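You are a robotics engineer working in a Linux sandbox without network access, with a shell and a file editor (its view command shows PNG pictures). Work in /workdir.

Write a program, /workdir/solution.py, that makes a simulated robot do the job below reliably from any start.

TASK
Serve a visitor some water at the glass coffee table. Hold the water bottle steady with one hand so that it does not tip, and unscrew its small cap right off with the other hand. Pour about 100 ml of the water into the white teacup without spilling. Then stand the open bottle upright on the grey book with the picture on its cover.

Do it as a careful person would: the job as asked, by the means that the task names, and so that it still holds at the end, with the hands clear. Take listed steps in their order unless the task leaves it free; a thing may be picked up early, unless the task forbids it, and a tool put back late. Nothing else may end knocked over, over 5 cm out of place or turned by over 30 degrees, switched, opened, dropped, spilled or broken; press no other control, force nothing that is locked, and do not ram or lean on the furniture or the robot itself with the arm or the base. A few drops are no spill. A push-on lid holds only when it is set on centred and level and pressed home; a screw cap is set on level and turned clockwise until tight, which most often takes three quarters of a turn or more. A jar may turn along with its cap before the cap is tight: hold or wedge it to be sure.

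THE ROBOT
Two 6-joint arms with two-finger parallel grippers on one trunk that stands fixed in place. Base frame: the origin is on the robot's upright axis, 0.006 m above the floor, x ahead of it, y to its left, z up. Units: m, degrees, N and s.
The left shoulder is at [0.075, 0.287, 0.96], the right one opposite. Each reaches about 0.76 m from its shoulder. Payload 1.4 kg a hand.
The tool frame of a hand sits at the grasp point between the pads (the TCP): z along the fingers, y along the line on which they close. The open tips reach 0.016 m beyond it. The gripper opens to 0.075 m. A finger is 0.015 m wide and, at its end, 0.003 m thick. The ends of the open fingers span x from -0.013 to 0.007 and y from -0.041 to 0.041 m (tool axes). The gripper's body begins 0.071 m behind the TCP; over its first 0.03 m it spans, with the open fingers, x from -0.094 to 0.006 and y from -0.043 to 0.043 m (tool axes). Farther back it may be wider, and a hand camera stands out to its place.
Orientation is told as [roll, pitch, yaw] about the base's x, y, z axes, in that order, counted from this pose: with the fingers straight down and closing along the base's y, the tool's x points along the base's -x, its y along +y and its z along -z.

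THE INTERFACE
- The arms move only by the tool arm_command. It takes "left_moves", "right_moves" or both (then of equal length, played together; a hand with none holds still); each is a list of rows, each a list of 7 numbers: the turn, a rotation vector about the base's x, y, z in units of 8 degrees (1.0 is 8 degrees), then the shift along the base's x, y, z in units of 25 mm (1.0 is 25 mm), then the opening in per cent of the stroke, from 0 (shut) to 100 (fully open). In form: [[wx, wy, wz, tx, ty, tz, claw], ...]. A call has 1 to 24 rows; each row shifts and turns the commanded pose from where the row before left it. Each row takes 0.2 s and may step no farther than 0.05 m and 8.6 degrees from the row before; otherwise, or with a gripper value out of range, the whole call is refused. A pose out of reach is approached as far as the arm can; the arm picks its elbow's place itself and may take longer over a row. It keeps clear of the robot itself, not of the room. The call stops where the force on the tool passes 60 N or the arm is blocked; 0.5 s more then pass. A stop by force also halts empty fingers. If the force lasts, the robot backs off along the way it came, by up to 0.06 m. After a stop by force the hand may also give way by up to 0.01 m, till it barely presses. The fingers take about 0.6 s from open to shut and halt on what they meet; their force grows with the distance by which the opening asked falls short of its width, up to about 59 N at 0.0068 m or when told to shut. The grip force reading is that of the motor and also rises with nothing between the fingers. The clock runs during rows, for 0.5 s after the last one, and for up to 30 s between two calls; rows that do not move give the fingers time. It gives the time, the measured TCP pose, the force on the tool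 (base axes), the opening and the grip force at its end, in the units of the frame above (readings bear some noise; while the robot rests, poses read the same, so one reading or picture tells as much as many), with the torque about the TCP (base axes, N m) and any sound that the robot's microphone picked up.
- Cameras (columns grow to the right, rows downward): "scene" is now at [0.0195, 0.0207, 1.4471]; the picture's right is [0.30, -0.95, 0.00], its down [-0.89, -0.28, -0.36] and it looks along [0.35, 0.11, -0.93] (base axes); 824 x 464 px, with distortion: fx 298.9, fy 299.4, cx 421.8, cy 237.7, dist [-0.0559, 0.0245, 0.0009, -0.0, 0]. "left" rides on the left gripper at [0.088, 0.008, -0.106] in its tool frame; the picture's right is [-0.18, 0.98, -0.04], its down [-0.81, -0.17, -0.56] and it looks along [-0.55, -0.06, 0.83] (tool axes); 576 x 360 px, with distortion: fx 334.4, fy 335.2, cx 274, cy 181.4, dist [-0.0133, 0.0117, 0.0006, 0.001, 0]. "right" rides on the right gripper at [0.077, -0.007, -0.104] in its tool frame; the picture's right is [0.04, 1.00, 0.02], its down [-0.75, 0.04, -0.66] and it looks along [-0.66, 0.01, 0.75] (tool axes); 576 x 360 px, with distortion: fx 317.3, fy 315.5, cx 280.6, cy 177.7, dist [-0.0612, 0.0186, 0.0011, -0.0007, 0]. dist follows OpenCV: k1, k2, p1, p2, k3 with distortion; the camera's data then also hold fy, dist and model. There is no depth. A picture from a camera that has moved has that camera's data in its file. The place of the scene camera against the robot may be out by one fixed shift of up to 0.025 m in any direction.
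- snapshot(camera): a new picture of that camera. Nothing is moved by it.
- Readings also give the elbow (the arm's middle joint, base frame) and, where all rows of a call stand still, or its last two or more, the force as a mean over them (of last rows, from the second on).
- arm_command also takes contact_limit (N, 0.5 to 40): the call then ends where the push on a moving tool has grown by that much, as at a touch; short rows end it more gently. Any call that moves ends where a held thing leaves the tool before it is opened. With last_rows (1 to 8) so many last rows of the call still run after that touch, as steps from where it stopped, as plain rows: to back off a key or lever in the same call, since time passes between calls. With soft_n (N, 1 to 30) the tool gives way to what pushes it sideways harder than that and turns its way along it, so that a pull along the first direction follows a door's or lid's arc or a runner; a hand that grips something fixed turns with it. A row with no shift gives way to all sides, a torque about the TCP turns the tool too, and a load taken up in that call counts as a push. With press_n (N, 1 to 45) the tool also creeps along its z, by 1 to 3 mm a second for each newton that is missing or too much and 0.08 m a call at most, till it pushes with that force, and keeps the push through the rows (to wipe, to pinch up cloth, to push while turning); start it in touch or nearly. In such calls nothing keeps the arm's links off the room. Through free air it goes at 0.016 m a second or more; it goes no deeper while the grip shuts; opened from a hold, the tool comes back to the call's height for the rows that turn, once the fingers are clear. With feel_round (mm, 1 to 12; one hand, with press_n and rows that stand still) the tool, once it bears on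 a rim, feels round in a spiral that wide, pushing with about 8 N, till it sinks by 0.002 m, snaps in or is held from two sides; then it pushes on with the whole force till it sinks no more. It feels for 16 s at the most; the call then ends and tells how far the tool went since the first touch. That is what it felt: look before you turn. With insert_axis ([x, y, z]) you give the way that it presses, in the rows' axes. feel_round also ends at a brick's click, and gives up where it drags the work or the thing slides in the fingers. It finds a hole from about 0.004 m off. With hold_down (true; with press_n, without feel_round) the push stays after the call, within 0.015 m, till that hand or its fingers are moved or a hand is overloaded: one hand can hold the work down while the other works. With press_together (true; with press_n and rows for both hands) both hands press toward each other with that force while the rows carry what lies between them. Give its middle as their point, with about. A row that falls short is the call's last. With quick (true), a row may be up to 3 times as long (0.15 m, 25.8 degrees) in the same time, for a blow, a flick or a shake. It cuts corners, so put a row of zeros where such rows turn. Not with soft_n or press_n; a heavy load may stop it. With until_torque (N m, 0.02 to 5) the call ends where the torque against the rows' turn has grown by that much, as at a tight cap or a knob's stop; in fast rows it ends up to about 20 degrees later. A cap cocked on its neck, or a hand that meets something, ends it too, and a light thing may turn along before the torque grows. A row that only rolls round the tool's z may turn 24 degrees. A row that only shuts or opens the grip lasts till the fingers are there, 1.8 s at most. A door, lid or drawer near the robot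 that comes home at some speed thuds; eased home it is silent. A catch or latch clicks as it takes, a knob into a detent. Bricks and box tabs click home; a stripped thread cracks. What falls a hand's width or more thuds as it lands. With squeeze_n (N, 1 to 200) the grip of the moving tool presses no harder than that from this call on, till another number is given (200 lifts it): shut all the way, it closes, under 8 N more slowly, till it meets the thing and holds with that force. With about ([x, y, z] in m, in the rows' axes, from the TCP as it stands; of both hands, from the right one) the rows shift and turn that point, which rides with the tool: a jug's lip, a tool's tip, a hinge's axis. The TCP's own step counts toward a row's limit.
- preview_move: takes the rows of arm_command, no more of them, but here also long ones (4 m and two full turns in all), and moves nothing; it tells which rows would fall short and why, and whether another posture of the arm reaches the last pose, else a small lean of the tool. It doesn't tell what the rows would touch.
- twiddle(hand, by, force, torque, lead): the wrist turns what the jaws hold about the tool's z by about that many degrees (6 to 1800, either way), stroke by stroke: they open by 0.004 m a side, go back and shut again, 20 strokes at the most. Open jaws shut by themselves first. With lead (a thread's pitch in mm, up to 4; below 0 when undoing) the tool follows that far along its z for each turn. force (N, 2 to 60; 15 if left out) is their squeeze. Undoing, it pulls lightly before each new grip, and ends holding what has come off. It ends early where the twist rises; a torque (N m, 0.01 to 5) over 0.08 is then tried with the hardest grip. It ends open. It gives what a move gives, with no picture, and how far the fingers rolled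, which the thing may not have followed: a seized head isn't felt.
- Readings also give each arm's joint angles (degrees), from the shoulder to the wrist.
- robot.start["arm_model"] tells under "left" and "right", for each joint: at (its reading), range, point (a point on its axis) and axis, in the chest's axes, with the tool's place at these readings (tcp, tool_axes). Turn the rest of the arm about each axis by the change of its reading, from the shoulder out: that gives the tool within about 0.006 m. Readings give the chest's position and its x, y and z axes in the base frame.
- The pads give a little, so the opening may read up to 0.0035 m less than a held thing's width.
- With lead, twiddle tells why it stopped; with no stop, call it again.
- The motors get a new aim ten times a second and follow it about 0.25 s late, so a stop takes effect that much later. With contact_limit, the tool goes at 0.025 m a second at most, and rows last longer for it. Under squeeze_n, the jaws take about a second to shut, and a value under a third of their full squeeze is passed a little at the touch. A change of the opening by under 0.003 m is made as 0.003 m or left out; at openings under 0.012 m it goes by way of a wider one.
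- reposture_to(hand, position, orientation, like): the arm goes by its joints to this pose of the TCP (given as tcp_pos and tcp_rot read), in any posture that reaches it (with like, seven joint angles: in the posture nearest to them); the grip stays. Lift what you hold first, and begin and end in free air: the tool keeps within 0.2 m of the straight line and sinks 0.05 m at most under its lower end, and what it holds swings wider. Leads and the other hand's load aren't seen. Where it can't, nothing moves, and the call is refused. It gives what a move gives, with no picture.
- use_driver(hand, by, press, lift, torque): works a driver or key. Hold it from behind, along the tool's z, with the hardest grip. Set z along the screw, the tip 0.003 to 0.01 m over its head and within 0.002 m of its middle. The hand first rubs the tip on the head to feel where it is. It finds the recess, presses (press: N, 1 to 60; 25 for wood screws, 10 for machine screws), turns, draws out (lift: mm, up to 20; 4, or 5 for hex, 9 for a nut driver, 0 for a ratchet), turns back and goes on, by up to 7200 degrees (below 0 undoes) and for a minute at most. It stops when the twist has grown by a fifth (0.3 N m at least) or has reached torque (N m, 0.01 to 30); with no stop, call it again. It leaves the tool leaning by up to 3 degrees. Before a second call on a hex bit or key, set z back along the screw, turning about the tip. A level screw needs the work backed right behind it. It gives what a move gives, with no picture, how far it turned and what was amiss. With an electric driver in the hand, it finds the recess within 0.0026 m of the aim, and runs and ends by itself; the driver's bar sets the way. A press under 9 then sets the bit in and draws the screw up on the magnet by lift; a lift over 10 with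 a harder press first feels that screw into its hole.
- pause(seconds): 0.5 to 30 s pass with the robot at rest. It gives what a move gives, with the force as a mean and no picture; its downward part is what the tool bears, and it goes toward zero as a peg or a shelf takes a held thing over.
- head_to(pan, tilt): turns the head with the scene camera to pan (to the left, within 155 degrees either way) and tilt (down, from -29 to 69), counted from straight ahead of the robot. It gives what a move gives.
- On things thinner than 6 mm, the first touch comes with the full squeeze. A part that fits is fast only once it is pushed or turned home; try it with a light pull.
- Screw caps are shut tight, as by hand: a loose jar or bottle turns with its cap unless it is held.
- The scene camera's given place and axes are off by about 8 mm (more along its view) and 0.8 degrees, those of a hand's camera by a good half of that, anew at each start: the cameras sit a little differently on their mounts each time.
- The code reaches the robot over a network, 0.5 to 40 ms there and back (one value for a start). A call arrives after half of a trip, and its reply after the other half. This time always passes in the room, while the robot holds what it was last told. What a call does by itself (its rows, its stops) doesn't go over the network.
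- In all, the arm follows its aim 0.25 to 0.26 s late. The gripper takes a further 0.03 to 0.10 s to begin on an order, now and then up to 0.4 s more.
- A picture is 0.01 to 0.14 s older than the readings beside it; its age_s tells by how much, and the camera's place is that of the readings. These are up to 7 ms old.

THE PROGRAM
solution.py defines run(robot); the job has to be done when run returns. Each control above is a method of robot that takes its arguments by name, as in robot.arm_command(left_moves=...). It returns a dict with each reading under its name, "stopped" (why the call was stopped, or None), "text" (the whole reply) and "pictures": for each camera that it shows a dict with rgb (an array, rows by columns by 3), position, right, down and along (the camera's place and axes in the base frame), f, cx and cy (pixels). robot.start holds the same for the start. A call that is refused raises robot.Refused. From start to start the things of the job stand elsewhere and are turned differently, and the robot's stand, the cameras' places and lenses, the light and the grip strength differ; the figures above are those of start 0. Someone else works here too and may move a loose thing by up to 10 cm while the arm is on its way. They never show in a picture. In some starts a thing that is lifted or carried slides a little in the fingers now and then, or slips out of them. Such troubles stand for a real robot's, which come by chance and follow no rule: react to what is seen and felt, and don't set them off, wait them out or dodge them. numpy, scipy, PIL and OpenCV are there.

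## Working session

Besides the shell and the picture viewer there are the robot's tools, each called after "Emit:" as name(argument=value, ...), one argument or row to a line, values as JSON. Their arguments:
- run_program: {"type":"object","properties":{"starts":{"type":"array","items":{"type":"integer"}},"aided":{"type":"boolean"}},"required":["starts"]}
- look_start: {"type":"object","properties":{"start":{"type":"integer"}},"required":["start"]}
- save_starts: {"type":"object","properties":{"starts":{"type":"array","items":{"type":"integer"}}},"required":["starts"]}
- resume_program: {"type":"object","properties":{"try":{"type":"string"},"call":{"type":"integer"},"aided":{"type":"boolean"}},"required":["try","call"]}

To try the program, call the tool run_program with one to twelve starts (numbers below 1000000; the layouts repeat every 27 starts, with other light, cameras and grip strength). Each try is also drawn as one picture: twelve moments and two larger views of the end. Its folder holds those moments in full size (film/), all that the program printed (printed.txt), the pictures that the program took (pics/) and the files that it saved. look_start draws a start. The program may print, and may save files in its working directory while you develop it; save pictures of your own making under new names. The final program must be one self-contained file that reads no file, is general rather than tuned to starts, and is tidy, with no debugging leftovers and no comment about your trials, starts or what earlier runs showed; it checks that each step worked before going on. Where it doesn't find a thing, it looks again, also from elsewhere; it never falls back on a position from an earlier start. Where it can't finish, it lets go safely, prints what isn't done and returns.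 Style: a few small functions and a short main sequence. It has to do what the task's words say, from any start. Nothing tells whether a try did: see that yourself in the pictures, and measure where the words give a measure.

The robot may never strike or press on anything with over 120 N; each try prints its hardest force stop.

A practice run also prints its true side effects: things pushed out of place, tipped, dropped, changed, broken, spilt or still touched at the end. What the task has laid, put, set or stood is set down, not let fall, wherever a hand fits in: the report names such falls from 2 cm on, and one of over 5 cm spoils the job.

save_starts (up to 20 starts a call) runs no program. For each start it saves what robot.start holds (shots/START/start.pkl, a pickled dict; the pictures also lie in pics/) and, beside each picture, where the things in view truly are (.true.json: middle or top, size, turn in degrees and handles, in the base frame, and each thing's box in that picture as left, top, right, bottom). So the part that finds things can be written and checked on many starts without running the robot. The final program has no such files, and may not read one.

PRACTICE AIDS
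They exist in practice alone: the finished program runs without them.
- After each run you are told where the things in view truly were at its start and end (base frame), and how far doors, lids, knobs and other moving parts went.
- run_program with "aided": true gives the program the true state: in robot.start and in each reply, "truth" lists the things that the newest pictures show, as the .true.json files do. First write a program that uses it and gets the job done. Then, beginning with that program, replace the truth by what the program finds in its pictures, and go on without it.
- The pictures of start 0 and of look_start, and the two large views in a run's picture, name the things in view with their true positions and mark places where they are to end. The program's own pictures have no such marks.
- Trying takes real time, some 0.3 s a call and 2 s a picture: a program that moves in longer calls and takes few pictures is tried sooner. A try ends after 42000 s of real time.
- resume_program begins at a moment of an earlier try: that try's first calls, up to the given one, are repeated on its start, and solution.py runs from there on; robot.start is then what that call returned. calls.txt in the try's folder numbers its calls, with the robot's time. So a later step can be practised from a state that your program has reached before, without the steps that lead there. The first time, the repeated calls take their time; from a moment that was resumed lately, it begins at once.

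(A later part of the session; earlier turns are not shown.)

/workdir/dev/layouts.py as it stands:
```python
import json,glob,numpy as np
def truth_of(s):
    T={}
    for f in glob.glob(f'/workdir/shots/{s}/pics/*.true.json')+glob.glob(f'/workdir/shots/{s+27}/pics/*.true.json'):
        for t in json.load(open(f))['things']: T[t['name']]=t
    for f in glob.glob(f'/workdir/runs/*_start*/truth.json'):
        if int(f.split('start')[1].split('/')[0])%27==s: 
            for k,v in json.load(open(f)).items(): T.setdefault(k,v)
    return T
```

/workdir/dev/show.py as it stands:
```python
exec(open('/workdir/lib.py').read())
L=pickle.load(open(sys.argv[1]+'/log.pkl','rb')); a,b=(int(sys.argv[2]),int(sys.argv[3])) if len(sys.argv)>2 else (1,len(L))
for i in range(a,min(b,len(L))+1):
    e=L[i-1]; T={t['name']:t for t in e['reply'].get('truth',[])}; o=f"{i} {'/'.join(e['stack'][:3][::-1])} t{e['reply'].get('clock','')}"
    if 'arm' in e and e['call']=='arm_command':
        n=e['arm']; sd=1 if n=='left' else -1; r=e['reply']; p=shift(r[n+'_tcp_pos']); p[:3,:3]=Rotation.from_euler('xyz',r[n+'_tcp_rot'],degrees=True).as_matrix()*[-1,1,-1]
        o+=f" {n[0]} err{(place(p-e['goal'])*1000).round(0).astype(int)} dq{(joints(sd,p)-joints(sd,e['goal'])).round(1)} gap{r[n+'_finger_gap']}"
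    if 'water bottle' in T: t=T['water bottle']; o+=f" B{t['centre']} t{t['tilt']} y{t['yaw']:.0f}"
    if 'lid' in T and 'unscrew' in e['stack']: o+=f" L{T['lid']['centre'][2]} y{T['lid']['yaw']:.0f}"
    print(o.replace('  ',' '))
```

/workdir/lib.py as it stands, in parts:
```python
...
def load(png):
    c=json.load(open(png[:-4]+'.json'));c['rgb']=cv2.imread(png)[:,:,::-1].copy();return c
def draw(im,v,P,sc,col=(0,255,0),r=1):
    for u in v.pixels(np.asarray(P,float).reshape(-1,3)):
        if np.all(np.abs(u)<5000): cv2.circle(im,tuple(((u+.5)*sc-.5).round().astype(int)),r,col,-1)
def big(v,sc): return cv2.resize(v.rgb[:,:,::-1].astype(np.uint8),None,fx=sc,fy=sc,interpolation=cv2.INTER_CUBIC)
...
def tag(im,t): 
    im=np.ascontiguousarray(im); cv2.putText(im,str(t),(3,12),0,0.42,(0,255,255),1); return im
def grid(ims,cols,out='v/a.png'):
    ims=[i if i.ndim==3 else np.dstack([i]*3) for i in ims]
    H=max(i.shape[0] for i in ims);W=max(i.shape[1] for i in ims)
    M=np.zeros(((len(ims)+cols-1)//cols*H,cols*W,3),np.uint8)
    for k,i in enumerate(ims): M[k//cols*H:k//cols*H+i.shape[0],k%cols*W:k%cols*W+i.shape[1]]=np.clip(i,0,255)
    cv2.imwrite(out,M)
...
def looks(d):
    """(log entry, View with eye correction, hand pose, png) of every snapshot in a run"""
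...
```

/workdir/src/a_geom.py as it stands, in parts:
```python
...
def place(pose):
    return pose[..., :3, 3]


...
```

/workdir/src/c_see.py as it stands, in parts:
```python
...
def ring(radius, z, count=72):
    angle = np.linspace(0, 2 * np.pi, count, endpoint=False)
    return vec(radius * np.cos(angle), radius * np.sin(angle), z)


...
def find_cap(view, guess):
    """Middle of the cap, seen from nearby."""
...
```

Emit:
run_program(
  starts=[12,16,3,5],
  aided=true,
)

```text
start 12: the program ran to its end; ended at 88 s after 44 calls; force stops 0; side effects: water bottle is still touched; picture: runs/018_start12/film.png
truly, at the start (base frame, m): water bottle middle [0.551, 0.058, 0.522], turned -132.0 degrees; teacup middle [0.531, 0.326, 0.447], turned -125.0 degrees; grey design book middle [0.565, -0.228, 0.467], turned -145.0 degrees; lid middle [0.551, 0.058, 0.626], turned -132.0 degrees; grey design book cover middle [0.566, -0.229, 0.477], turned to -0.0 degrees (shut 0.0, open 175.0)
truly, at the end (base frame, m): water bottle middle [0.474, -0.016, 0.523], turned 166.0 degrees; teacup middle [0.531, 0.326, 0.447], turned -125.0 degrees; grey design book middle [0.565, -0.228, 0.467], turned -145.0 degrees; lid middle [0.474, -0.022, 0.627], turned -108.0 degrees; glass coffee table middle [0.572, -0.014, 0.214], turned -94.0 degrees; black photo book cover middle [0.572, -0.21, 0.453], turned to -0.0 degrees (shut 0.0, open 175.0); grey design book cover middle [0.566, -0.229, 0.477], turned to -0.0 degrees (shut 0.0, open 175.0); black photo book middle [0.573, -0.211, 0.435], turned 44.0 degrees
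truly, parts that move: grey design book cover turns from 0 (shut) to 175 (open) degrees: -0 at the start, -0 to -0 on the way, -0 at the end; black photo book cover turns from 0 (shut) to 175 (open) degrees: -0 at the start, -0 to -0 on the way, -0 at the end
Not done: unscrew the cap is not in sight

start 16: the program ran to its end; ended at 118 s after 66 calls; force stops 0; side effects: water bottle is still touched; water bottle/cap is still touched; picture: runs/018_start16/film.png
truly, at the start (base frame, m): water bottle middle [0.488, -0.051, 0.51], turned 112.0 degrees; teacup middle [0.418, 0.175, 0.435], turned 170.0 degrees; grey design book middle [0.648, -0.377, 0.458], turned -33.0 degrees; lid middle [0.488, -0.051, 0.614], turned 112.0 degrees
truly, at the end (base frame, m): water bottle middle [0.491, -0.049, 0.511], turned 123.0 degrees; teacup middle [0.418, 0.175, 0.435], turned 170.0 degrees; grey design book middle [0.648, -0.377, 0.458], turned -33.0 degrees; lid middle [0.493, -0.054, 0.617], turned 51.0 degrees; glass coffee table middle [0.608, -0.228, 0.202], turned -88.0 degrees; grey design book cover middle [0.649, -0.376, 0.469], turned to -0.0 degrees (shut 0.0, open 175.0); black photo book cover middle [0.646, -0.385, 0.444], turned to -0.0 degrees (shut 0.0, open 175.0); black photo book middle [0.647, -0.384, 0.424], turned 145.0 degrees
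truly, parts that move: grey design book cover turns from 0 (shut) to 175 (open) degrees: -0 at the start, -0 to -0 on the way, -0 at the end; black photo book cover turns from 0 (shut) to 175 (open) degrees: -0 at the start, -0 to -0 on the way, -0 at the end
Not done: unscrew the right arm was stopped: stopped in row 17 (right hand): the held thing left the tool; the commanded pose is now the measured one

start 3: the program ran to its end; ended at 263 s after 131 calls; force stops 0; side effects: water bottle broken; picture: runs/018_start3/film.png
truly, at the start (base frame, m): water bottle middle [0.595, 0.195, 0.524], turned -115.0 degrees; teacup middle [0.483, 0.408, 0.449], turned 130.0 degrees; grey design book middle [0.612, -0.087, 0.468], turned 30.0 degrees; lid middle [0.595, 0.195, 0.628], turned -115.0 degrees
truly, at the end (base frame, m): water bottle middle [0.599, -0.079, 0.586], turned -167.0 degrees; teacup middle [0.483, 0.408, 0.449], turned 130.0 degrees; grey design book middle [0.612, -0.087, 0.468], turned 30.0 degrees
truly, parts that move: grey design book cover turns from 0 (shut) to 175 (open) degrees: -0 at the start, -0 to -0 on the way, -0 at the end; black photo book cover turns from 0 (shut) to 175 (open) degrees: -0 at the start, -0 to -0 on the way, -0 at the end

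start 5: the program ran to its end; ended at 253 s after 121 calls; force stops 0; side effects: water bottle tipped; spilled 288 ml or g; something was spilt; picture: runs/018_start5/film.png
truly, at the start (base frame, m): water bottle middle [0.456, -0.027, 0.516], turned 121.0 degrees; teacup middle [0.385, 0.266, 0.44], turned -25.0 degrees; grey design book middle [0.37, -0.315, 0.46], turned 84.0 degrees; lid middle [0.456, -0.027, 0.619], turned 121.0 degrees; grey design book cover middle [0.368, -0.315, 0.47], turned to -0.0 degrees (shut 0.0, open 175.0); black photo book cover middle [0.377, -0.306, 0.447], turned to -0.0 degrees (shut 0.0, open 175.0); black photo book middle [0.379, -0.306, 0.429], turned 85.0 degrees; glass coffee table middle [0.38, -0.132, 0.208], turned -96.0 degrees
truly, at the end (base frame, m): water bottle middle [0.526, 0.01, 0.441], turned -103.0 degrees; teacup middle [0.385, 0.266, 0.44], turned -25.0 degrees; grey design book middle [0.37, -0.315, 0.46], turned 84.0 degrees; lid middle [0.29, -0.044, 0.416], turned 85.0 degrees; glass coffee table middle [0.38, -0.132, 0.208], turned -96.0 degrees; grey design book cover middle [0.368, -0.315, 0.47], turned to -0.0 degrees (shut 0.0, open 175.0); black photo book cover middle [0.377, -0.306, 0.447], turned to -0.0 degrees (shut 0.0, open 175.0); black photo book middle [0.379, -0.306, 0.429], turned 85.0 degrees
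truly, parts that move: grey design book cover turns from 0 (shut) to 175 (open) degrees: -0 at the start, -0 to -0 on the way, -0 at the end; black photo book cover turns from 0 (shut) to 175 (open) degrees: -0 at the start, -0 to -0 on the way, -0 at the end
Not done: stand_on_book the top of the bottle is not in sight
```

```bash
cd /workdir && cat runs/018_start3/notes.txt; python dev/show.py runs/018_start3 15 131 | cut -c1-150 | grep -v look
```

```text
7 book 0.9019 [ 0.6136 -0.0924  0.475 ]
7 cup 0.6996 [0.4976 0.4016 0.472 ]
10 hover [-0.0025 -0.0012 -0.0045]
14 label fit 0.6496 [-0.0065  0.0003  0.0037] [1.4 5.4 0.1]
16 label fit 0.7076 [ 0.0012 -0.0005  0.0033] [ 1.4 -0.6 -0. ]
20 label fit 0.5189 [0.0056 0.0022 0.0006] [1.8 1.7 0. ]
22 label fit 0.4148 [0.0032 0.0015 0.0037] [-0.5 -4.3  0. ]
22 held [0.6029 0.2009 0.4167] [0.5964 0.1951 0.5118]
23 scene error [0.0023 0.0071 0.    ]
33 set down [0.4299 0.0663 0.4191] [ 0.0065 -0.0019  0.0025]
36 cap fit 0.8656 [0.4275 0.0685 0.6309] [ 0.0034  0.0008 -0.0028]
38 cap fit 0.8023 [0.4258 0.0698 0.6325] [0.0027 0.0006 0.0002]
43 stroke [0.4258 0.0698 0.6325] 0.0301 0.0015
47 cap fit 0.7443 [0.4286 0.0653 0.6357] [ 0.0008 -0.      0.0012]
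52 stroke [0.4286 0.0653 0.6357] 0.031 0.0014
56 cap fit 0.7615 [0.4267 0.0667 0.6366] [0.0009 0.     0.0013]
63 stroke [0.4267 0.0667 0.6366] 0.031 0.0117
69 cap down [-0.0019  0.0002  0.0043]
74 book 0.8774 [ 0.6159 -0.0793  0.4817]
74 cup 0.3411 [ 0.3749 -0.3263  0.4787]
74 pour -81.3045 22.6028 [48.9285 47.7945  0.3916 99.1065]
116 book 0.8818 [ 0.6159 -0.0793  0.4817]
116 cup 0.6669 [0.4949 0.4037 0.4787]
124 set down [ 0.6028 -0.0765  0.4757] [-0.0014  0.0001 -0.0014]
15 line/follow/send t37.6 l err[0 0 1] dq[-0.1 -0.5 0.7 -0.1 -0.3 0.2] gap0.0749 B[0.595, 0.195, 0.524] t0 y-115
17 line/follow/send t39.5 l err[ 1 -2 6] dq[ 0.3 -0.8 0.9 -0.7 0.6 0. ] gap0.0749 B[0.595, 0.195, 0.524] t0 y-116
18 take/settle/send t40.2 l err[1 0 1] dq[-0. -0.1 -0.1 -0.1 -0.2 -0.1] gap0.0749 B[0.595, 0.195, 0.524] t0 y-116
19 take/settle/send t40.9 l err[1 0 0] dq[ 0.  0.1 -0.3 0.1 -0.1 0. ] gap0.0749 B[0.595, 0.195, 0.524] t0 y-116
21 take/fingers/send t43.0 l err[ 0 1 -1] dq[ 0.  0.3 -0.6 0.3 0.4 -0.2] gap0.0541 B[0.596, 0.194, 0.524] t0 y-115
23 grasp/align_scene/scene t B[0.596, 0.194, 0.524] t0 y-115
24 line/follow/send t46.8 l err[1 1 0] dq[-0.1 0.3 -0.7 0.2 0.5 -0.2] gap0.0541 B[0.596, 0.194, 0.524] t0 y-115
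25 line/follow/send t48.3 l err[ -5  4 -11] dq[-0.1 1.5 -1.1 1.  0.3 -0.2] gap0.0541 B[0.589, 0.197, 0.552] t2 y-115
26 travel/follow/send t54.5 l err[94 42 -5] dq[-3.6 0.8 -8.3 -2.3 18.1 14.7] gap0.0541 B[0.518, 0.105, 0.557] t10 y158
27 travel/follow/send t56.4 l err[1 2 0] dq[-0.2 -0.1 0.4 -0.6 0.4 0.5] gap0.0541 B[0.424, 0.066, 0.562] t3 y136
28 set_down/settle/send t57.1 l err[-1 1 -1] dq[-0.1 -0. -0.2 1.3 -0.1 -0.8] gap0.0541 B[0.422, 0.065, 0.56] t3 y135
29 set_down/settle/send t57.8 l err[ 2 -1 2] dq[ 0. -0. -0.2 -0.5 -0.3 0.1] gap0.0541 B[0.425, 0.063, 0.564] t3 y135
30 set_down/settle/send t58.6 l err[ 0 -1 1] dq[ 0.1 -0.1 -0.1 0.4 -0.2 -0.3] gap0.0541 B[0.423, 0.063, 0.562] t3 y135
32 line/follow/send t60.8 l err[ 7 -3 7] dq[ 0.1 -1. -0.1 0.2 -0.4 -0. ] gap0.0541 B[0.43, 0.061, 0.525] t3 y135
33 line/follow/send t62.3 l err[ 4 -1 2] dq[-0. -0. -0.3 -0.7 -0.2 -0.3] gap0.0541 B[0.428, 0.062, 0.525] t3 y135
34 travel/follow/send t68.8 r err[ 165 -242 109] dq[-31.7 -17.7 11.6 -7.7 -2.1 -8.1] gap0.0749 B[0.428, 0.062, 0.525] t3 y135 L0.628 y135
35 travel/follow/send t71.1 r err[1 2 3] dq[ 0.1 -0.5 0.2 -0.4 -0.  0.1] gap0.0749 B[0.428, 0.062, 0.525] t3 y135 L0.628 y135
37 line/follow/send t72.7 r err[ 0 -1 3] dq[-0.1 -0.8 1. -0.2 -0. -0.1] gap0.0531 B[0.428, 0.062, 0.525] t3 y135 L0.628 y135
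39 line/follow/send t74.3 r err[-1 0 4] dq[ 0. -1.2 1.4 -0.4 -0. -0. ] gap0.0531 B[0.428, 0.062, 0.525] t3 y135 L0.628 y135
40 unscrew/settle/send t75.0 r err[0 1 0] dq[ 0. -0.2 0.5 -0.6 -0.1 -0.1] gap0.0531 B[0.428, 0.062, 0.525] t3 y135 L0.628 y135
41 unscrew/fingers/send t76.9 r err[2 2 0] dq[-0.  0.5 -1.2 0.4 0.  0.2] gap0.0301 B[0.428, 0.062, 0.525] t3 y136 L0.628 y136
42 unscrew/follow/send t81.2 r err[ 0 -2 2] dq[ 0.3 -0.5 0.6 -0.  1.3 0.8] gap0.0301 B[0.428, 0.063, 0.526] t5 y138 L0.63 y-125
43 line/follow/send t82.5 r err[ -1 -3 -19] dq[ 0.3 2.3 -0.2 -2.  1.2 0.4] gap0.0301 B[0.427, 0.062, 0.526] t5 y138 L0.63 y-124
44 line/follow/send t83.8 r err[-1 -2 2] dq[ 0.2 -0.6 0.9 -0.1 1.1 0.3] gap0.0301 B[0.427, 0.062, 0.526] t5 y138 L0.63 y-124
45 unscrew/fingers/send t85.4 r err[0 0 3] dq[ 0.2 -0.6 0.6 -0.1 0.6 0.4] gap0.0522 B[0.425, 0.062, 0.525] t4 y138 L0.63 y-125
46 unscrew/follow/send t89.1 r err[-2 0 -1] dq[ 0. -0.3 1. -0.9 -0.4 -0.7] gap0.0522 B[0.425, 0.062, 0.525] t4 y138 L0.63 y-125
48 line/follow/send t90.3 r err[-4 0 -4] dq[ 0.3 0.  0.8 -0.6 -0.2 -0. ] gap0.0522 B[0.425, 0.062, 0.525] t4 y138 L0.63 y-125
49 unscrew/settle/send t91.1 r err[ 1 -1 1] dq[-0.2 0.1 -0.5 0.5 -0.2 -0.2] gap0.0522 B[0.425, 0.062, 0.525] t4 y138 L0.63 y-125
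50 unscrew/fingers/send t93.0 r err[1 0 1] dq[-0.1 0.2 -0.6 0.5 -0.1 -0.1] gap0.031 B[0.425, 0.062, 0.525] t4 y138 L0.63 y-126
51 unscrew/follow/send t97.3 r err[0 0 2] dq[ 0.3 -0.6 0.8 -0.3 1.  0.1] gap0.0307 B[0.426, 0.064, 0.525] t5 y139 L0.631 y-25
52 line/follow/send t98.6 r err[ -2 -2 -19] dq[ 0.3 2.2 0. -2.1 0.9 -0. ] gap0.0307 B[0.424, 0.063, 0.525] t5 y138 L0.631 y-25
53 line/follow/send t100.0 r err[-2 -1 1] dq[ 0.3 -0.9 1.7 -0.7 0.9 -0. ] gap0.0307 B[0.424, 0.063, 0.525] t5 y138 L0.631 y-25
54 unscrew/fingers/send t101.5 r err[-1 0 2] dq[ 0.3 -0.9 1.5 -0.8 0.7 0.1] gap0.0528 B[0.422, 0.063, 0.525] t4 y138 L0.631 y-26
55 unscrew/follow/send t105.2 r err[-3 1 -2] dq[ 0.2 -0.  0.6 -0.5 -0.3 -0.1] gap0.0528 B[0.422, 0.063, 0.525] t4 y137 L0.631 y-26
57 line/follow/send t106.6 r err[-2 -1 -1] dq[-0. -0.3 0.8 -0.4 -0.4 -0.3] gap0.0528 B[0.422, 0.063, 0.525] t4 y137 L0.631 y-26
58 unscrew/settle/send t107.3 r err[1 1 2] dq[-0.1 -0.1 -0.4 0.3 -0.2 -0.4] gap0.0528 B[0.422, 0.063, 0.525] t4 y137 L0.631 y-26
59 unscrew/settle/send t108.0 r err[2 1 3] dq[ 0. -0.2 -0.2 0.2 0.5 0.5] gap0.0528 B[0.422, 0.063, 0.525] t4 y137 L0.631 y-26
60 unscrew/settle/send t108.7 r err[1 1 2] dq[ 0. -0. -0.4 0.2 0.3 0.3] gap0.0528 B[0.422, 0.063, 0.525] t4 y137 L0.631 y-26
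61 unscrew/fingers/send t110.8 r err[1 1 0] dq[-0.  0. -0.2 0.  0.  0.2] gap0.031 B[0.422, 0.062, 0.525] t4 y137 L0.631 y-26
62 unscrew/follow/send t115.7 r err[-1 0 3] dq[ 0.3 -0.4 0.1 0.5 0.6 0.6] gap0.031 B[0.422, 0.063, 0.525] t4 y138 L0.633 y74
63 line/follow/send t117.5 r err[-3 -1 -8] dq[ 0.2 1.1 -0.5 -0.2 0.  0.3] gap0.031 B[0.423, 0.064, 0.525] t4 y141 L0.644 y75
64 line/follow/send t119.0 r err[ -4 -2 -10] dq[ 0.2 1.1 -0. -0.2 0.  0.2] gap0.031 B[0.423, 0.064, 0.525] t4 y141 L0.679 y75
65 travel/follow/send t123.7 r err[8 1 5] dq[ 0. -0.5 -1.1 1.3 -0.3 -0.6] gap0.031 B[0.423, 0.063, 0.525] t4 y140
66 line/follow/send t125.4 r err[5 0 3] dq[-0. -0.5 -0.2 0.2 -0.2 -0.4] gap0.031 B[0.423, 0.063, 0.525] t4 y140
67 lay_cap_down/settle/send t126.2 r err[2 0 1] dq[ 0.1 -0.1 -0.2 0.1 0.2 0.2] gap0.031 B[0.423, 0.063, 0.525] t4 y140
68 lay_cap_down/settle/send t126.9 r err[0 1 1] dq[ 0.1 -0.1 0.1 0.  0.  0.2] gap0.031 B[0.423, 0.063, 0.525] t4 y140
69 line/follow/send t128.8 r err[-2 0 12] dq[ 0. -2.3 0.7 4.  0.1 0.3] gap0.031 B[0.423, 0.063, 0.525] t4 y140
70 lay_cap_down/fingers/send t130.3 r err[-7 7 14] dq[ 0.7 -2.5 0.7 5.5 -0.6 1.6] gap0.0522 B[0.423, 0.063, 0.525] t4 y140
71 line/follow/send t132.6 r err[-5 2 -6] dq[ 0.2 1.1 -0.3 -0.2 -0.1 0.4] gap0.0528 B[0.423, 0.063, 0.525] t4 y140
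72 travel/follow/send t138.2 r err[15 -1 -6] dq[ 1.8 1.5 -1.3 1.  0.2 -0.4] gap0.0749 B[0.423, 0.063, 0.525] t4 y140
73 travel/follow/send t138.9 r err[5 0 0] dq[ 0.6 0.5 -0.8 0.7 0.3 0. ] gap0.0749 B[0.423, 0.063, 0.525] t4 y140
74 pour/scene t B[0.423, 0.063, 0.525] t4 y140
75 line/follow/send t142.5 l err[ 1 -1 3] dq[-0.1 -0.2 0.1 -0.4 -0.6 0.4] gap0.0307 B[0.424, 0.063, 0.526] t3 y140
76 line/follow/send t144.0 l err[-4 1 -5] dq[-0.1 1. -0.5 -0.3 -0.5 0.3] gap0.0307 B[0.419, 0.064, 0.558] t4 y140
77 travel/follow/send t150.5 l err[ 41 -65 21] dq[ 9.5 -3.9 4. -7.6 0.6 8.5] gap0.0307 B[0.527, 0.423, 0.625] t39 y171
78 travel/follow/send t152.0 l err[1 0 7] dq[ 0. -1.3 0.9 -0. -0.1 0.1] gap0.0307 B[0.488, 0.486, 0.61] t39 y174
79 travel/follow/send t158.5 r err[ 310 -488 212] dq[-51.1 -32.4 14.7  7.8  4.4 -34.1] gap0.0749 B[0.488, 0.486, 0.61] t39 y174
80 travel/follow/send t162.5 r err[3 0 6] dq[-0.1 -1.2 1.3 -0.6 0.4 -0. ] gap0.0749 B[0.488, 0.486, 0.61] t39 y174
82 pour/follow/send t165.1 l err[4 0 8] dq[-0.2 -1.1 0.2 0.6 -1.2 0.1] gap0.0307 B[0.487, 0.505, 0.559] t52 y178
83 pour t168.6 B[0.486, 0.505, 0.559] t52 y178
85 pour/follow/send t170.8 l err[6 2 8] dq[-0.1 -1.2 0.2 0.2 -0.8 0.4] gap0.0307 B[0.488, 0.516, 0.534] t62 y-178
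86 pour t174.3 B[0.488, 0.516, 0.534] t62 y-178
88 pour/follow/send t176.3 l err[4 0 6] dq[-0.1 -1.  0.2 0.6 -0.7 0.2] gap0.0307 B[0.485, 0.519, 0.521] t70 y-176
89 pour t179.8 B[0.485, 0.519, 0.521] t70 y-176
91 pour/follow/send t181.5 l err[4 0 6] dq[-0.1 -1.1 0.2 0.7 -1.  0.5] gap0.0307 B[0.485, 0.522, 0.511] t76 y-173
92 pour t185.1 B[0.485, 0.522, 0.511] t76 y-173
94 pour/follow/send t186.6 l err[ 2 -1 5] dq[-0.2 -1.2 1. -0.1 -1.  0.8] gap0.0307 B[0.482, 0.522, 0.504] t79 y-172
95 pour t190.2 B[0.482, 0.522, 0.504] t79 y-172
97 pour/follow/send t191.5 l err[4 0 5] dq[-0.2 -0.9 0.3 0.1 -1.  0.3] gap0.0307 B[0.485, 0.524, 0.506] t82 y-171
98 pour t195.0 B[0.485, 0.524, 0.506] t82 y-171
100 pour/follow/send t196.4 l err[2 0 2] dq[-0.3 -0.5 0.2 0.2 -1.1 0.2] gap0.0307 B[0.482, 0.523, 0.507] t84 y-170
101 pour t199.9 B[0.482, 0.523, 0.507] t84 y-170
103 pour/follow/send t201.1 l err[3 0 2] dq[ 0. -0.3 -0.2 0.1 -0.4 0.3] gap0.0307 B[0.483, 0.524, 0.51] t85 y-170
104 pour t204.6 B[0.483, 0.524, 0.51] t85 y-170
106 pour/follow/send t205.8 l err[4 1 2] dq[-0.1 -0.2 -0.2 -0.4 -0.3 0.3] gap0.0307 B[0.484, 0.525, 0.512] t86 y-169
107 pour t209.3 B[0.484, 0.525, 0.512] t86 y-169
109 pour/follow/send t210.4 l err[5 2 3] dq[-0. -0. -0.4 -0.5 0.1 0.2] gap0.0307 B[0.484, 0.526, 0.514] t88 y-169
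110 pour t213.9 B[0.484, 0.526, 0.514] t88 y-169
112 pour/follow/send t217.6 l err[ 2 -3 0] dq[ 0.2 0.1 -0.1 -0. -0.8 -0.1] gap0.0307 B[0.488, 0.483, 0.604] t39 y173
114 travel/follow/send t223.9 r err[ 512 296 -126] dq[ 55.1 38.3 -25.1 -7.2 -16.3 49.1] gap0.0749 B[0.488, 0.483, 0.603] t39 y173
115 travel/follow/send t227.8 r err[ 4 -3 2] dq[ 0.4 0.7 -1.3 0.6 -0.  0.3] gap0.0749 B[0.488, 0.483, 0.603] t39 y173
116 stand_on_book/scene t B[0.488, 0.483, 0.603] t39 y173
117 travel/follow/send t235.7 l err[ 85 216 80] dq[-24.2 -19.9 11.2 23.1 -24.1 -37.9] gap0.0307 B[0.688, 0.132, 0.704] t23 y178
118 travel/follow/send t239.0 l err[12 -7 26] dq[-0.2 -1.6 -0.3 -1.5 -0.5 -0.2] gap0.0307 B[0.615, -0.086, 0.652] t2 y-168
119 set_down/settle/send t239.7 l err[ 1 -1 1] dq[ 0.  0.4 -0.3 -1.  0. -0.1] gap0.0307 B[0.605, -0.08, 0.628] t2 y-168
120 set_down/settle/send t240.4 l err[ 1 1 -1] dq[-0.1 0.4 -0.3 -0.4 0.2 -0.1] gap0.0307 B[0.604, -0.078, 0.625] t2 y-167
121 set_down/settle/send t241.1 l err[-1 0 -3] dq[ 0.1 0.3 -0.3 0.3 0.2 0.3] gap0.0307 B[0.603, -0.078, 0.623] t3 y-167
123 line/follow/send t242.9 l err[ 7 -5 17] dq[ 0. -1.5 0.8 -1.2 0.2 0.3] gap0.0307 B[0.61, -0.084, 0.599] t1 y-168
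124 line/follow/send t245.2 l err[-1 0 -1] dq[ 0.1 0.1 0.3 -0.4 0.1 0.1] gap0.0307 B[0.603, -0.079, 0.586] t2 y-168
125 line/follow/send t246.3 l err[0 0 0] dq[ 0. -0.1 0.1 -0.  0.  0. ] gap0.0307 B[0.603, -0.079, 0.586] t2 y-168
126 let_go/fingers/send t248.2 l err[-2 1 -3] dq[ 0. -0.  0.1 1.  0.  0.1] gap0.0746 B[0.599, -0.079, 0.586] t0 y-167
127 line/follow/send t250.3 l err[ -4  5 -10] dq[-0.2 1.1 -0.4 0.5 -0.1 0. ] gap0.0746 B[0.599, -0.079, 0.586] t0 y-167
128 line/follow/send t252.7 l err[-2 2 -6] dq[-0.1 0.8 -0. -0.4 -0.1 0.1] gap0.0746 B[0.599, -0.079, 0.586] t0 y-167
129 line/follow/send t255.8 l err[ -4  4 -10] dq[-0.1 0.8 0.5 -0.2 -0.2 -0.1] gap0.0746 B[0.599, -0.079, 0.586] t0 y-167
130 travel/follow/send t261.1 l err[249 -66 -73] dq[28.4 14.2 -5.2 -2.9 -0.4 0. ] gap0.0746 B[0.599, -0.079, 0.586] t0 y-167
131 travel/follow/send t263.2 l err[1 2 0] dq[ 0.1 0.4 -0.4 -0.1 0.1 0. ] gap0.0746 B[0.599, -0.079, 0.586] t0 y-167
```

View /workdir/runs/018_start3/film.png

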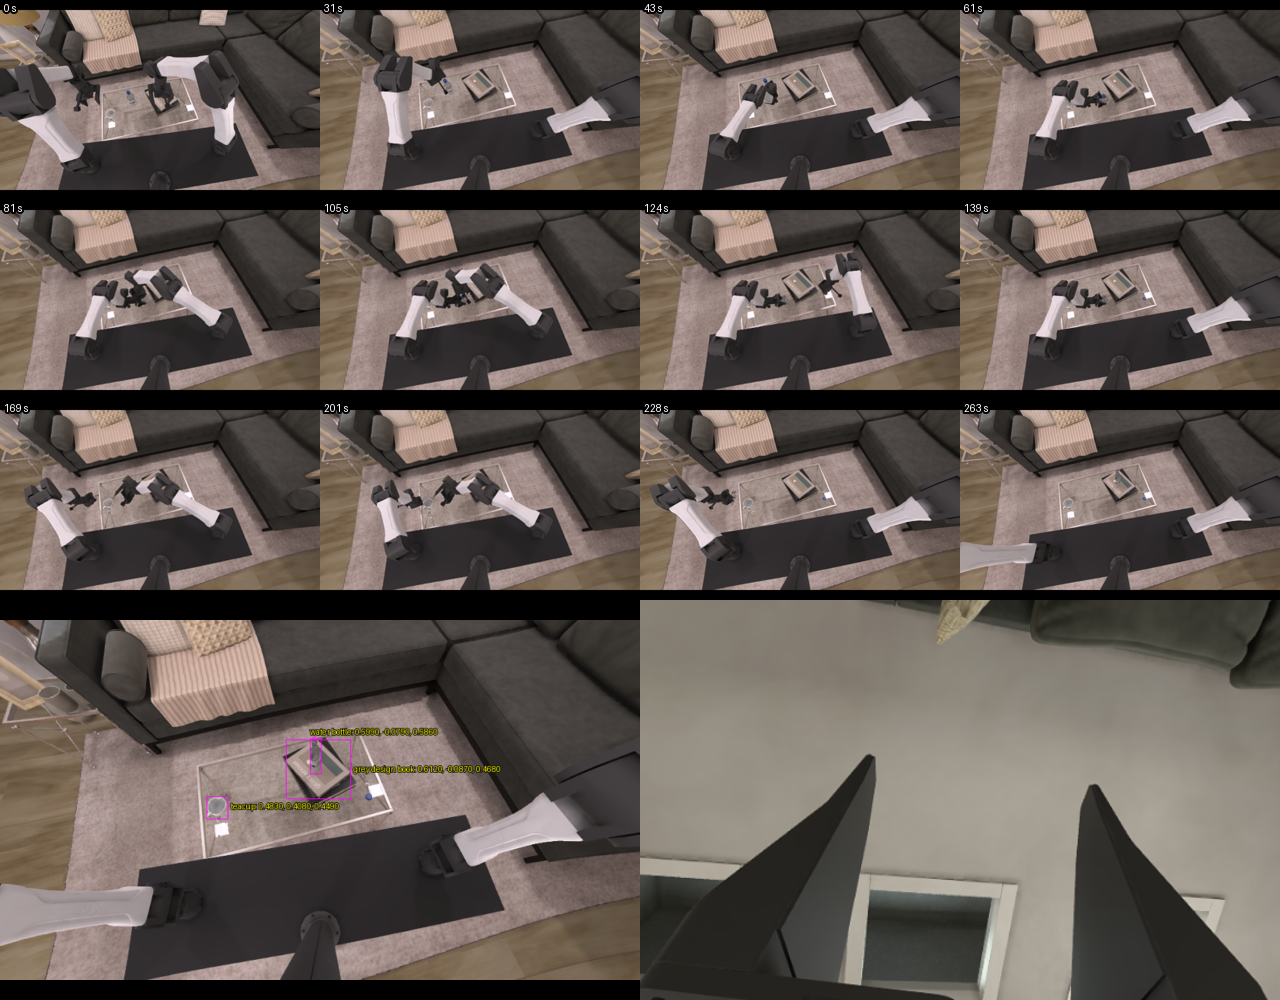

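```bash
cd /workdir && python - <<'EOF'
exec(open('lib.py').read())
for d in sorted(glob.glob('runs/018_*')):
    L=pickle.load(open(d+'/log.pkl','rb')); h=None; last=None; print(d)
    for i,e in enumerate(L):
        r=e['reply']
        if h is None and 'fingers' in e['stack']: h=e['arm']
        if h and h+'_finger_gap' in r:
            g=r[h+'_finger_gap']
            T={t['name']:t for t in r.get('truth',[])}
            if g!=last: print(' ',i+1,e['stack'][:3],g,r[h+'_grasp_force'],T.get('lid',{}).get('yaw'),[l for l in r['text'].split('\n') if 'sound' in l])
            last=g
EOF
grep -h "squeeze_n" runs/00[4-9]_*/solution.py | sort | uniq -c; tail -8 runs/018_start12/notes.txt;  tail -12 runs/018_start16/notes.txt;  tail -12 runs/018_start5/notes.txt
```

```text
runs/018_start12
  19 ['send', 'fingers', 'take'] 0.0576 41.6 -132.0 []
  22 ['send', 'follow', 'line'] 0.0574 41.4 -132.0 []
  24 ['send', 'follow', 'travel'] 0.0572 38.7 168.0 []
  35 ['send', 'settle', 'unscrew'] 0.057 38.2 168.0 []
  39 ['send', 'follow', 'unscrew'] 0.0572 38.9 169.0 []
  42 ['send', 'fingers', 'unscrew'] 0.057 38.0 168.0 []
  43 ['send', 'follow', 'unscrew'] 0.0568 36.7 -108.0 []
runs/018_start16
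  22 ['send', 'fingers', 'take'] 0.0587 48.2 112.0 []
  44 ['send', 'follow', 'unscrew'] 0.0589 49.4 -47.0 []
  47 ['send', 'fingers', 'unscrew'] 0.0588 48.6 -46.0 []
  48 ['send', 'follow', 'unscrew'] 0.0587 47.9 -46.0 []
  57 ['send', 'follow', 'line'] 0.0584 47.4 66.0 []
  58 ['send', 'fingers', 'unscrew'] 0.0585 47.3 66.0 []
  65 ['send', 'fingers', 'unscrew'] 0.0584 47.1 66.0 []
  66 ['send', 'follow', 'unscrew'] 0.0575 41.8 51.0 []
runs/018_start3
  21 ['send', 'fingers', 'take'] 0.0541 40.8 -115.0 []
  42 ['send', 'follow', 'unscrew'] 0.0355 35.0 -125.0 []
  43 ['send', 'follow', 'line'] 0.0336 34.3 -124.0 []
  62 ['send', 'follow', 'unscrew'] 0.0323 35.8 74.0 []
  63 ['send', 'follow', 'line'] 0.0307 37.2 75.0 []
  126 ['send', 'fingers', 'let_go'] 0.0746 0.1 -19.0 []
runs/018_start5
  20 ['send', 'fingers', 'take'] 0.0571 38.5 124.0 []
  28 ['send', 'follow', 'line'] 0.057 38.4 124.0 []
  32 ['send', 'fingers', 'unscrew'] 0.0621 53.4 125.0 []
  33 ['send', 'follow', 'unscrew'] 0.0566 40.1 -153.0 []
  36 ['send', 'fingers', 'unscrew'] 0.0568 39.7 -143.0 []
  37 ['send', 'follow', 'unscrew'] 0.0566 40.0 -143.0 []
  67 ['send', 'follow', 'line'] 0.057 38.8 85.0 []
  73 ['send', 'follow', 'pour'] 0.0566 37.1 85.0 []
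  77 ['pour'] 0.057 38.8 85.0 []
  80 ['pour'] 0.0571 40.9 85.0 []
  83 ['pour'] 0.0573 41.2 85.0 []
  86 ['pour'] 0.057 39.5 85.0 []
  88 ['send', 'follow', 'pour'] 0.0571 40.7 85.0 []
  97 ['send', 'follow', 'pour'] 0.0573 40.7 85.0 []
  98 ['pour'] 0.0571 40.3 85.0 []
  103 ['send', 'follow', 'pour'] 0.0566 37.4 85.0 []
  106 ['send', 'follow', 'travel'] 0.0568 37.9 85.0 []
  107 ['send', 'follow', 'travel'] 0.0564 36.3 85.0 []
  113 ['send', 'fingers', 'let_go'] 0.075 0.0 85.0 []
      1         b.grip("right", 0, 3, squeeze_n=40); b.rep("right"); st("gripped")
      1     b.grip("left", 0, 6, squeeze_n=35); b.rep("left"); st("gripped")
      1     b.grip("left", 0, 6, squeeze_n=45); b.rep("left"); st("gripped")
20 label fit 0.611 [0.0108 0.0019 0.0048] [-1.5 -3.8  0. ]
20 held [0.5483 0.049  0.4387] [0.5402 0.0553 0.5383]
21 scene error [-0.0091  0.0023  0.    ]
28 set down [ 0.4606 -0.0315  0.4459] [ 0.0066 -0.0062  0.0072]
31 cap fit 0.686 [ 0.4597 -0.0212  0.636 ] [-0.0081 -0.0045  0.0125]
33 cap fit 0.6585 [ 0.468  -0.0158  0.6238] [-0.004  -0.0012  0.0064]
40 stroke [ 0.468  -0.0158  0.6238] 0.0 -0.0021
44 cap fit 0.3503 [0.5921 0.0194 0.5326] [ 0.015  -0.0001  0.0052]
23 label fit 0.6131 [ 0.0025 -0.0021  0.0005] [-1.3 -2.7  0. ]
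23 held [ 0.4832 -0.0601  0.4091] [ 0.4823 -0.059   0.5064]
24 scene error [-0.0154 -0.0054  0.    ]
27 cap fit 0.8724 [ 0.4923 -0.0422  0.608 ] [ 0.0034  0.0031 -0.0026]
29 cap fit 0.867 [ 0.4904 -0.0421  0.6107] [0.0014 0.0011 0.0015]
34 stroke [ 0.4904 -0.0421  0.6107] 0.0302 0.0016
38 cap fit 0.7916 [ 0.4929 -0.0405  0.6121] [-0.0002 -0.0019  0.0099]
45 stroke [ 0.4929 -0.0405  0.6121] 0.0293 0.0016
49 cap fit 0.8329 [ 0.4919 -0.0429  0.6151] [-0.0001 -0.0015  0.009 ]
56 stroke [ 0.4919 -0.0429  0.6151] 0.0258 0.0059
60 cap fit 0.8195 [ 0.4928 -0.0423  0.6155] [-0.001  -0.0018  0.0099]
66 !! stopped in row 17 (right hand): the held thing left the tool; the commanded pose is now the measured one ['stopped in row 17 (right hand): the held thing left the tool; the commanded pose is now the measured one']
25 cap fit 0.7612 [ 0.4576 -0.0136  0.6229] [-0.0011 -0.0009  0.0043]
27 cap fit 0.7437 [ 0.4568 -0.013   0.6232] [ 0.0002 -0.0001  0.0027]
34 stroke [ 0.4568 -0.013   0.6232] 0.0323 0.0014
38 cap fit 0.6515 [ 0.447  -0.0173  0.6327] [-0.0082 -0.0016  0.015 ]
43 stroke [ 0.447  -0.0173  0.6327] 0.0308 0.0018
47 cap fit 0.6806 [ 0.4468 -0.016   0.6327] [-0.0064 -0.0013  0.015 ]
53 stroke [ 0.4468 -0.016   0.6327] 0.0308 0.0106
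60 cap down [0.0006 0.0009 0.0093]
65 book 0.8611 [ 0.3686 -0.3117  0.4728]
65 cup 0.6039 [0.3736 0.2753 0.4698]
65 pour -76.3508 -1.5014 [ 68.3643  51.2666   0.3123 114.5072]
111 set down [ 0.5532 -0.0014  0.4331] [ 0.0246 -0.0168  0.0253]
```

```bash
cd /workdir && cat > t6.py <<'EOF'
exec(open('lib.py').read())
def note(*a): pass
ims=[]
for d in sys.argv[1:]:
    row=[]
    for e in [e for e in looks(d) if 'unscrew' in e['stack']][:4]:
        v=e['view']; im=big(v,0.7)
        try:
            c=find_cap(v,e['loc']['cap']); draw(im,v,c+ring(0.016,0.0065),0.7); draw(im,v,c+ring(0.016,-0.0065),0.7)
        except Trouble: pass
        draw(im,v,place(e['pose']),0.7,(0,0,255),2)
        row.append(tag(im[::-1,::-1],e['png'][5:]))
    ims+=row+[row[0]*0]*(4-len(row))
grid(ims,4)
EOF
python t6.py runs/018_*; python dev/show.py runs/018_start12 29 44 | cut -c1-150 | grep -v look; python dev/show.py runs/018_start5 104 121 | cut -c1-150 | grep -v look
```

```text
29 travel/follow/send t63.3 r err[ 80 -127  59] dq[-17.5 -9.4  4.7 -3.6 -1.  -3. ] gap0.075 B[0.466, -0.027, 0.524] t5 y167 L0.627 y167
30 travel/follow/send t64.8 r err[2 2 4] dq[-0. -0.5 0. -0.1 -0.2 -0.2] gap0.075 B[0.466, -0.027, 0.524] t5 y167 L0.627 y167
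32 line/follow/send t66.6 r err[ 0 -1 4] dq[-0.2 -0.6 0.1 0.6 -0.5 -0.5] gap0.053 B[0.466, -0.027, 0.524] t5 y167 L0.627 y167
34 line/follow/send t68.4 r err[-2 2 30] dq[-0.1 -3.8 0.1 4.9 -1.1 -0.4] gap0.0528 B[0.471, -0.02, 0.524] t5 y168 L0.627 y168
35 unscrew/settle/send t69.3 r err[ 1 3 30] dq[-0.1 -3.4 -0.6 4.9 -1.1 -0.4] gap0.0528 B[0.472, -0.017, 0.524] t5 y168 L0.627 y168
36 unscrew/settle/send t70.0 r err[ 2 7 28] dq[ 0.1 -3.3 -0.4 3.4 -1.4 -0.4] gap0.0528 B[0.476, -0.013, 0.524] t5 y169 L0.627 y169
37 unscrew/settle/send t71.0 r err[ 3 8 27] dq[ 0.1 -2.9 -1.  3.7 -1.4 -0.3] gap0.0528 B[0.476, -0.012, 0.524] t5 y169 L0.627 y169
38 unscrew/fingers/send t73.7 r err[-1 28 28] dq[ 1.3 -2.6 -1.5 2.1 -3.9 1.5] gap0.0 B[0.478, -0.012, 0.524] t4 y170 L0.627 y170
39 unscrew/follow/send t78.3 r err[10 18 27] dq[ 0.6 -3.2 0. -0.5 -1.1 0.8] gap0.0 B[0.475, -0.018, 0.523] t1 y169 L0.626 y169
40 line/follow/send t79.6 r err[1 7 3] dq[ 0.3 -0.4 0.1 -0.9 -0.6 0.4] gap0.0 B[0.473, -0.02, 0.522] t0 y168 L0.626 y168
41 line/follow/send t80.9 r err[-1 5 17] dq[ 0.3 -2.4 0.8 1.5 -0.6 0.4] gap0.0 B[0.473, -0.02, 0.522] t0 y168 L0.626 y168
42 unscrew/fingers/send t83.9 r err[-18 -3 20] dq[ 0.4 -2.8 0.9 5.9 -1.3 0.5] gap0.0522 B[0.473, -0.019, 0.522] t0 y168 L0.626 y168
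43 unscrew/follow/send t87.6 r err[-39  5 17] dq[ 1.2 -2.1 0.2 9.1 -5.9 -0.9] gap0.0526 B[0.474, -0.016, 0.523] t3 y166 L0.627 y-108
105 travel/follow/send t208.8 r err[535 416 67] dq[ 64.5 25.7 -26.2 -21.8 -24.6 45.8] gap0.0746 B[0.346, 0.37, 0.563] t16 y147
106 travel/follow/send t213.4 r err[ 4 -3 -1] dq[ 0.2 0.6 -0.2 -0.7 -0.4 0.1] gap0.0746 B[0.346, 0.37, 0.563] t16 y147
107 travel/follow/send t220.7 l err[91 73 81] dq[-21.2 -19.4  4.4 24.1 -46.8 -38.9] gap0.0564 B[0.626, 0.089, 0.603] t21 y180
108 travel/follow/send t223.6 l err[-1 0 0] dq[-0.1 -0.7 0.6 1. -0.6 -0.2] gap0.0564 B[0.537, 0.013, 0.524] t27 y-136
110 line/follow/send t225.7 l err[ 19 -13 30] dq[-0. -2. -0.6 -2.4 0.9 -0.2] gap0.0564 B[0.56, -0.001, 0.512] t33 y-133
111 line/follow/send t227.6 l err[ 17 -11 25] dq[-0. -0.8 -1.6 -2.9 0.8 -0. ] gap0.0564 B[0.559, -0.001, 0.512] t33 y-133
112 line/follow/send t229.2 l err[1 0 1] dq[ 0.1 0.1 -0.3 0.1 0.2 0.2] gap0.0564 B[0.559, 0.0, 0.512] t33 y-133
113 let_go/fingers/send t230.7 l err[ 1 -1 1] dq[ 0.  0. -0.3 -0.  0.1 0.1] gap0.075 B[0.557, 0.001, 0.511] t34 y-134
114 line/follow/send t232.8 l err[ -5  6 -11] dq[-0.2 1.4 -0.4 -0.1 -0.4 -0.4] gap0.075 B[0.526, 0.01, 0.441] t90 y-103
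115 line/follow/send t235.3 l err[-2 4 -7] dq[ 0.  1.2 -0.5 -0.2 0.4 -0.2] gap0.075 B[0.526, 0.01, 0.441] t90 y-103
116 line/follow/send t238.4 l err[-2 1 -6] dq[ 0.2 1. -0.2 -0.5 0.3 -0.3] gap0.075 B[0.526, 0.01, 0.441] t90 y-103
117 travel/follow/send t243.7 l err[208 -58 -92] dq[25.6 11.3 3.1 -8.3 5.5 6.7] gap0.075 B[0.526, 0.01, 0.441] t90 y-103
118 travel/follow/send t245.6 l err[ 1 1 -9] dq[ 0.2 0.7 0.8 -0.8 0.3 0.1] gap0.075 B[0.526, 0.01, 0.441] t90 y-103
119 travel/follow/send t251.2 r err[ 104 -186  87] dq[-25. -11.9  0.2  5.6 -4.3 -5.4] gap0.0746 B[0.526, 0.01, 0.441] t90 y-103
120 travel/follow/send t253.1 r err[2 1 3] dq[-0.2 -0.4 -0.2 0.2 -0.5 -0.5] gap0.0746 B[0.526, 0.01, 0.441] t90 y-103
```

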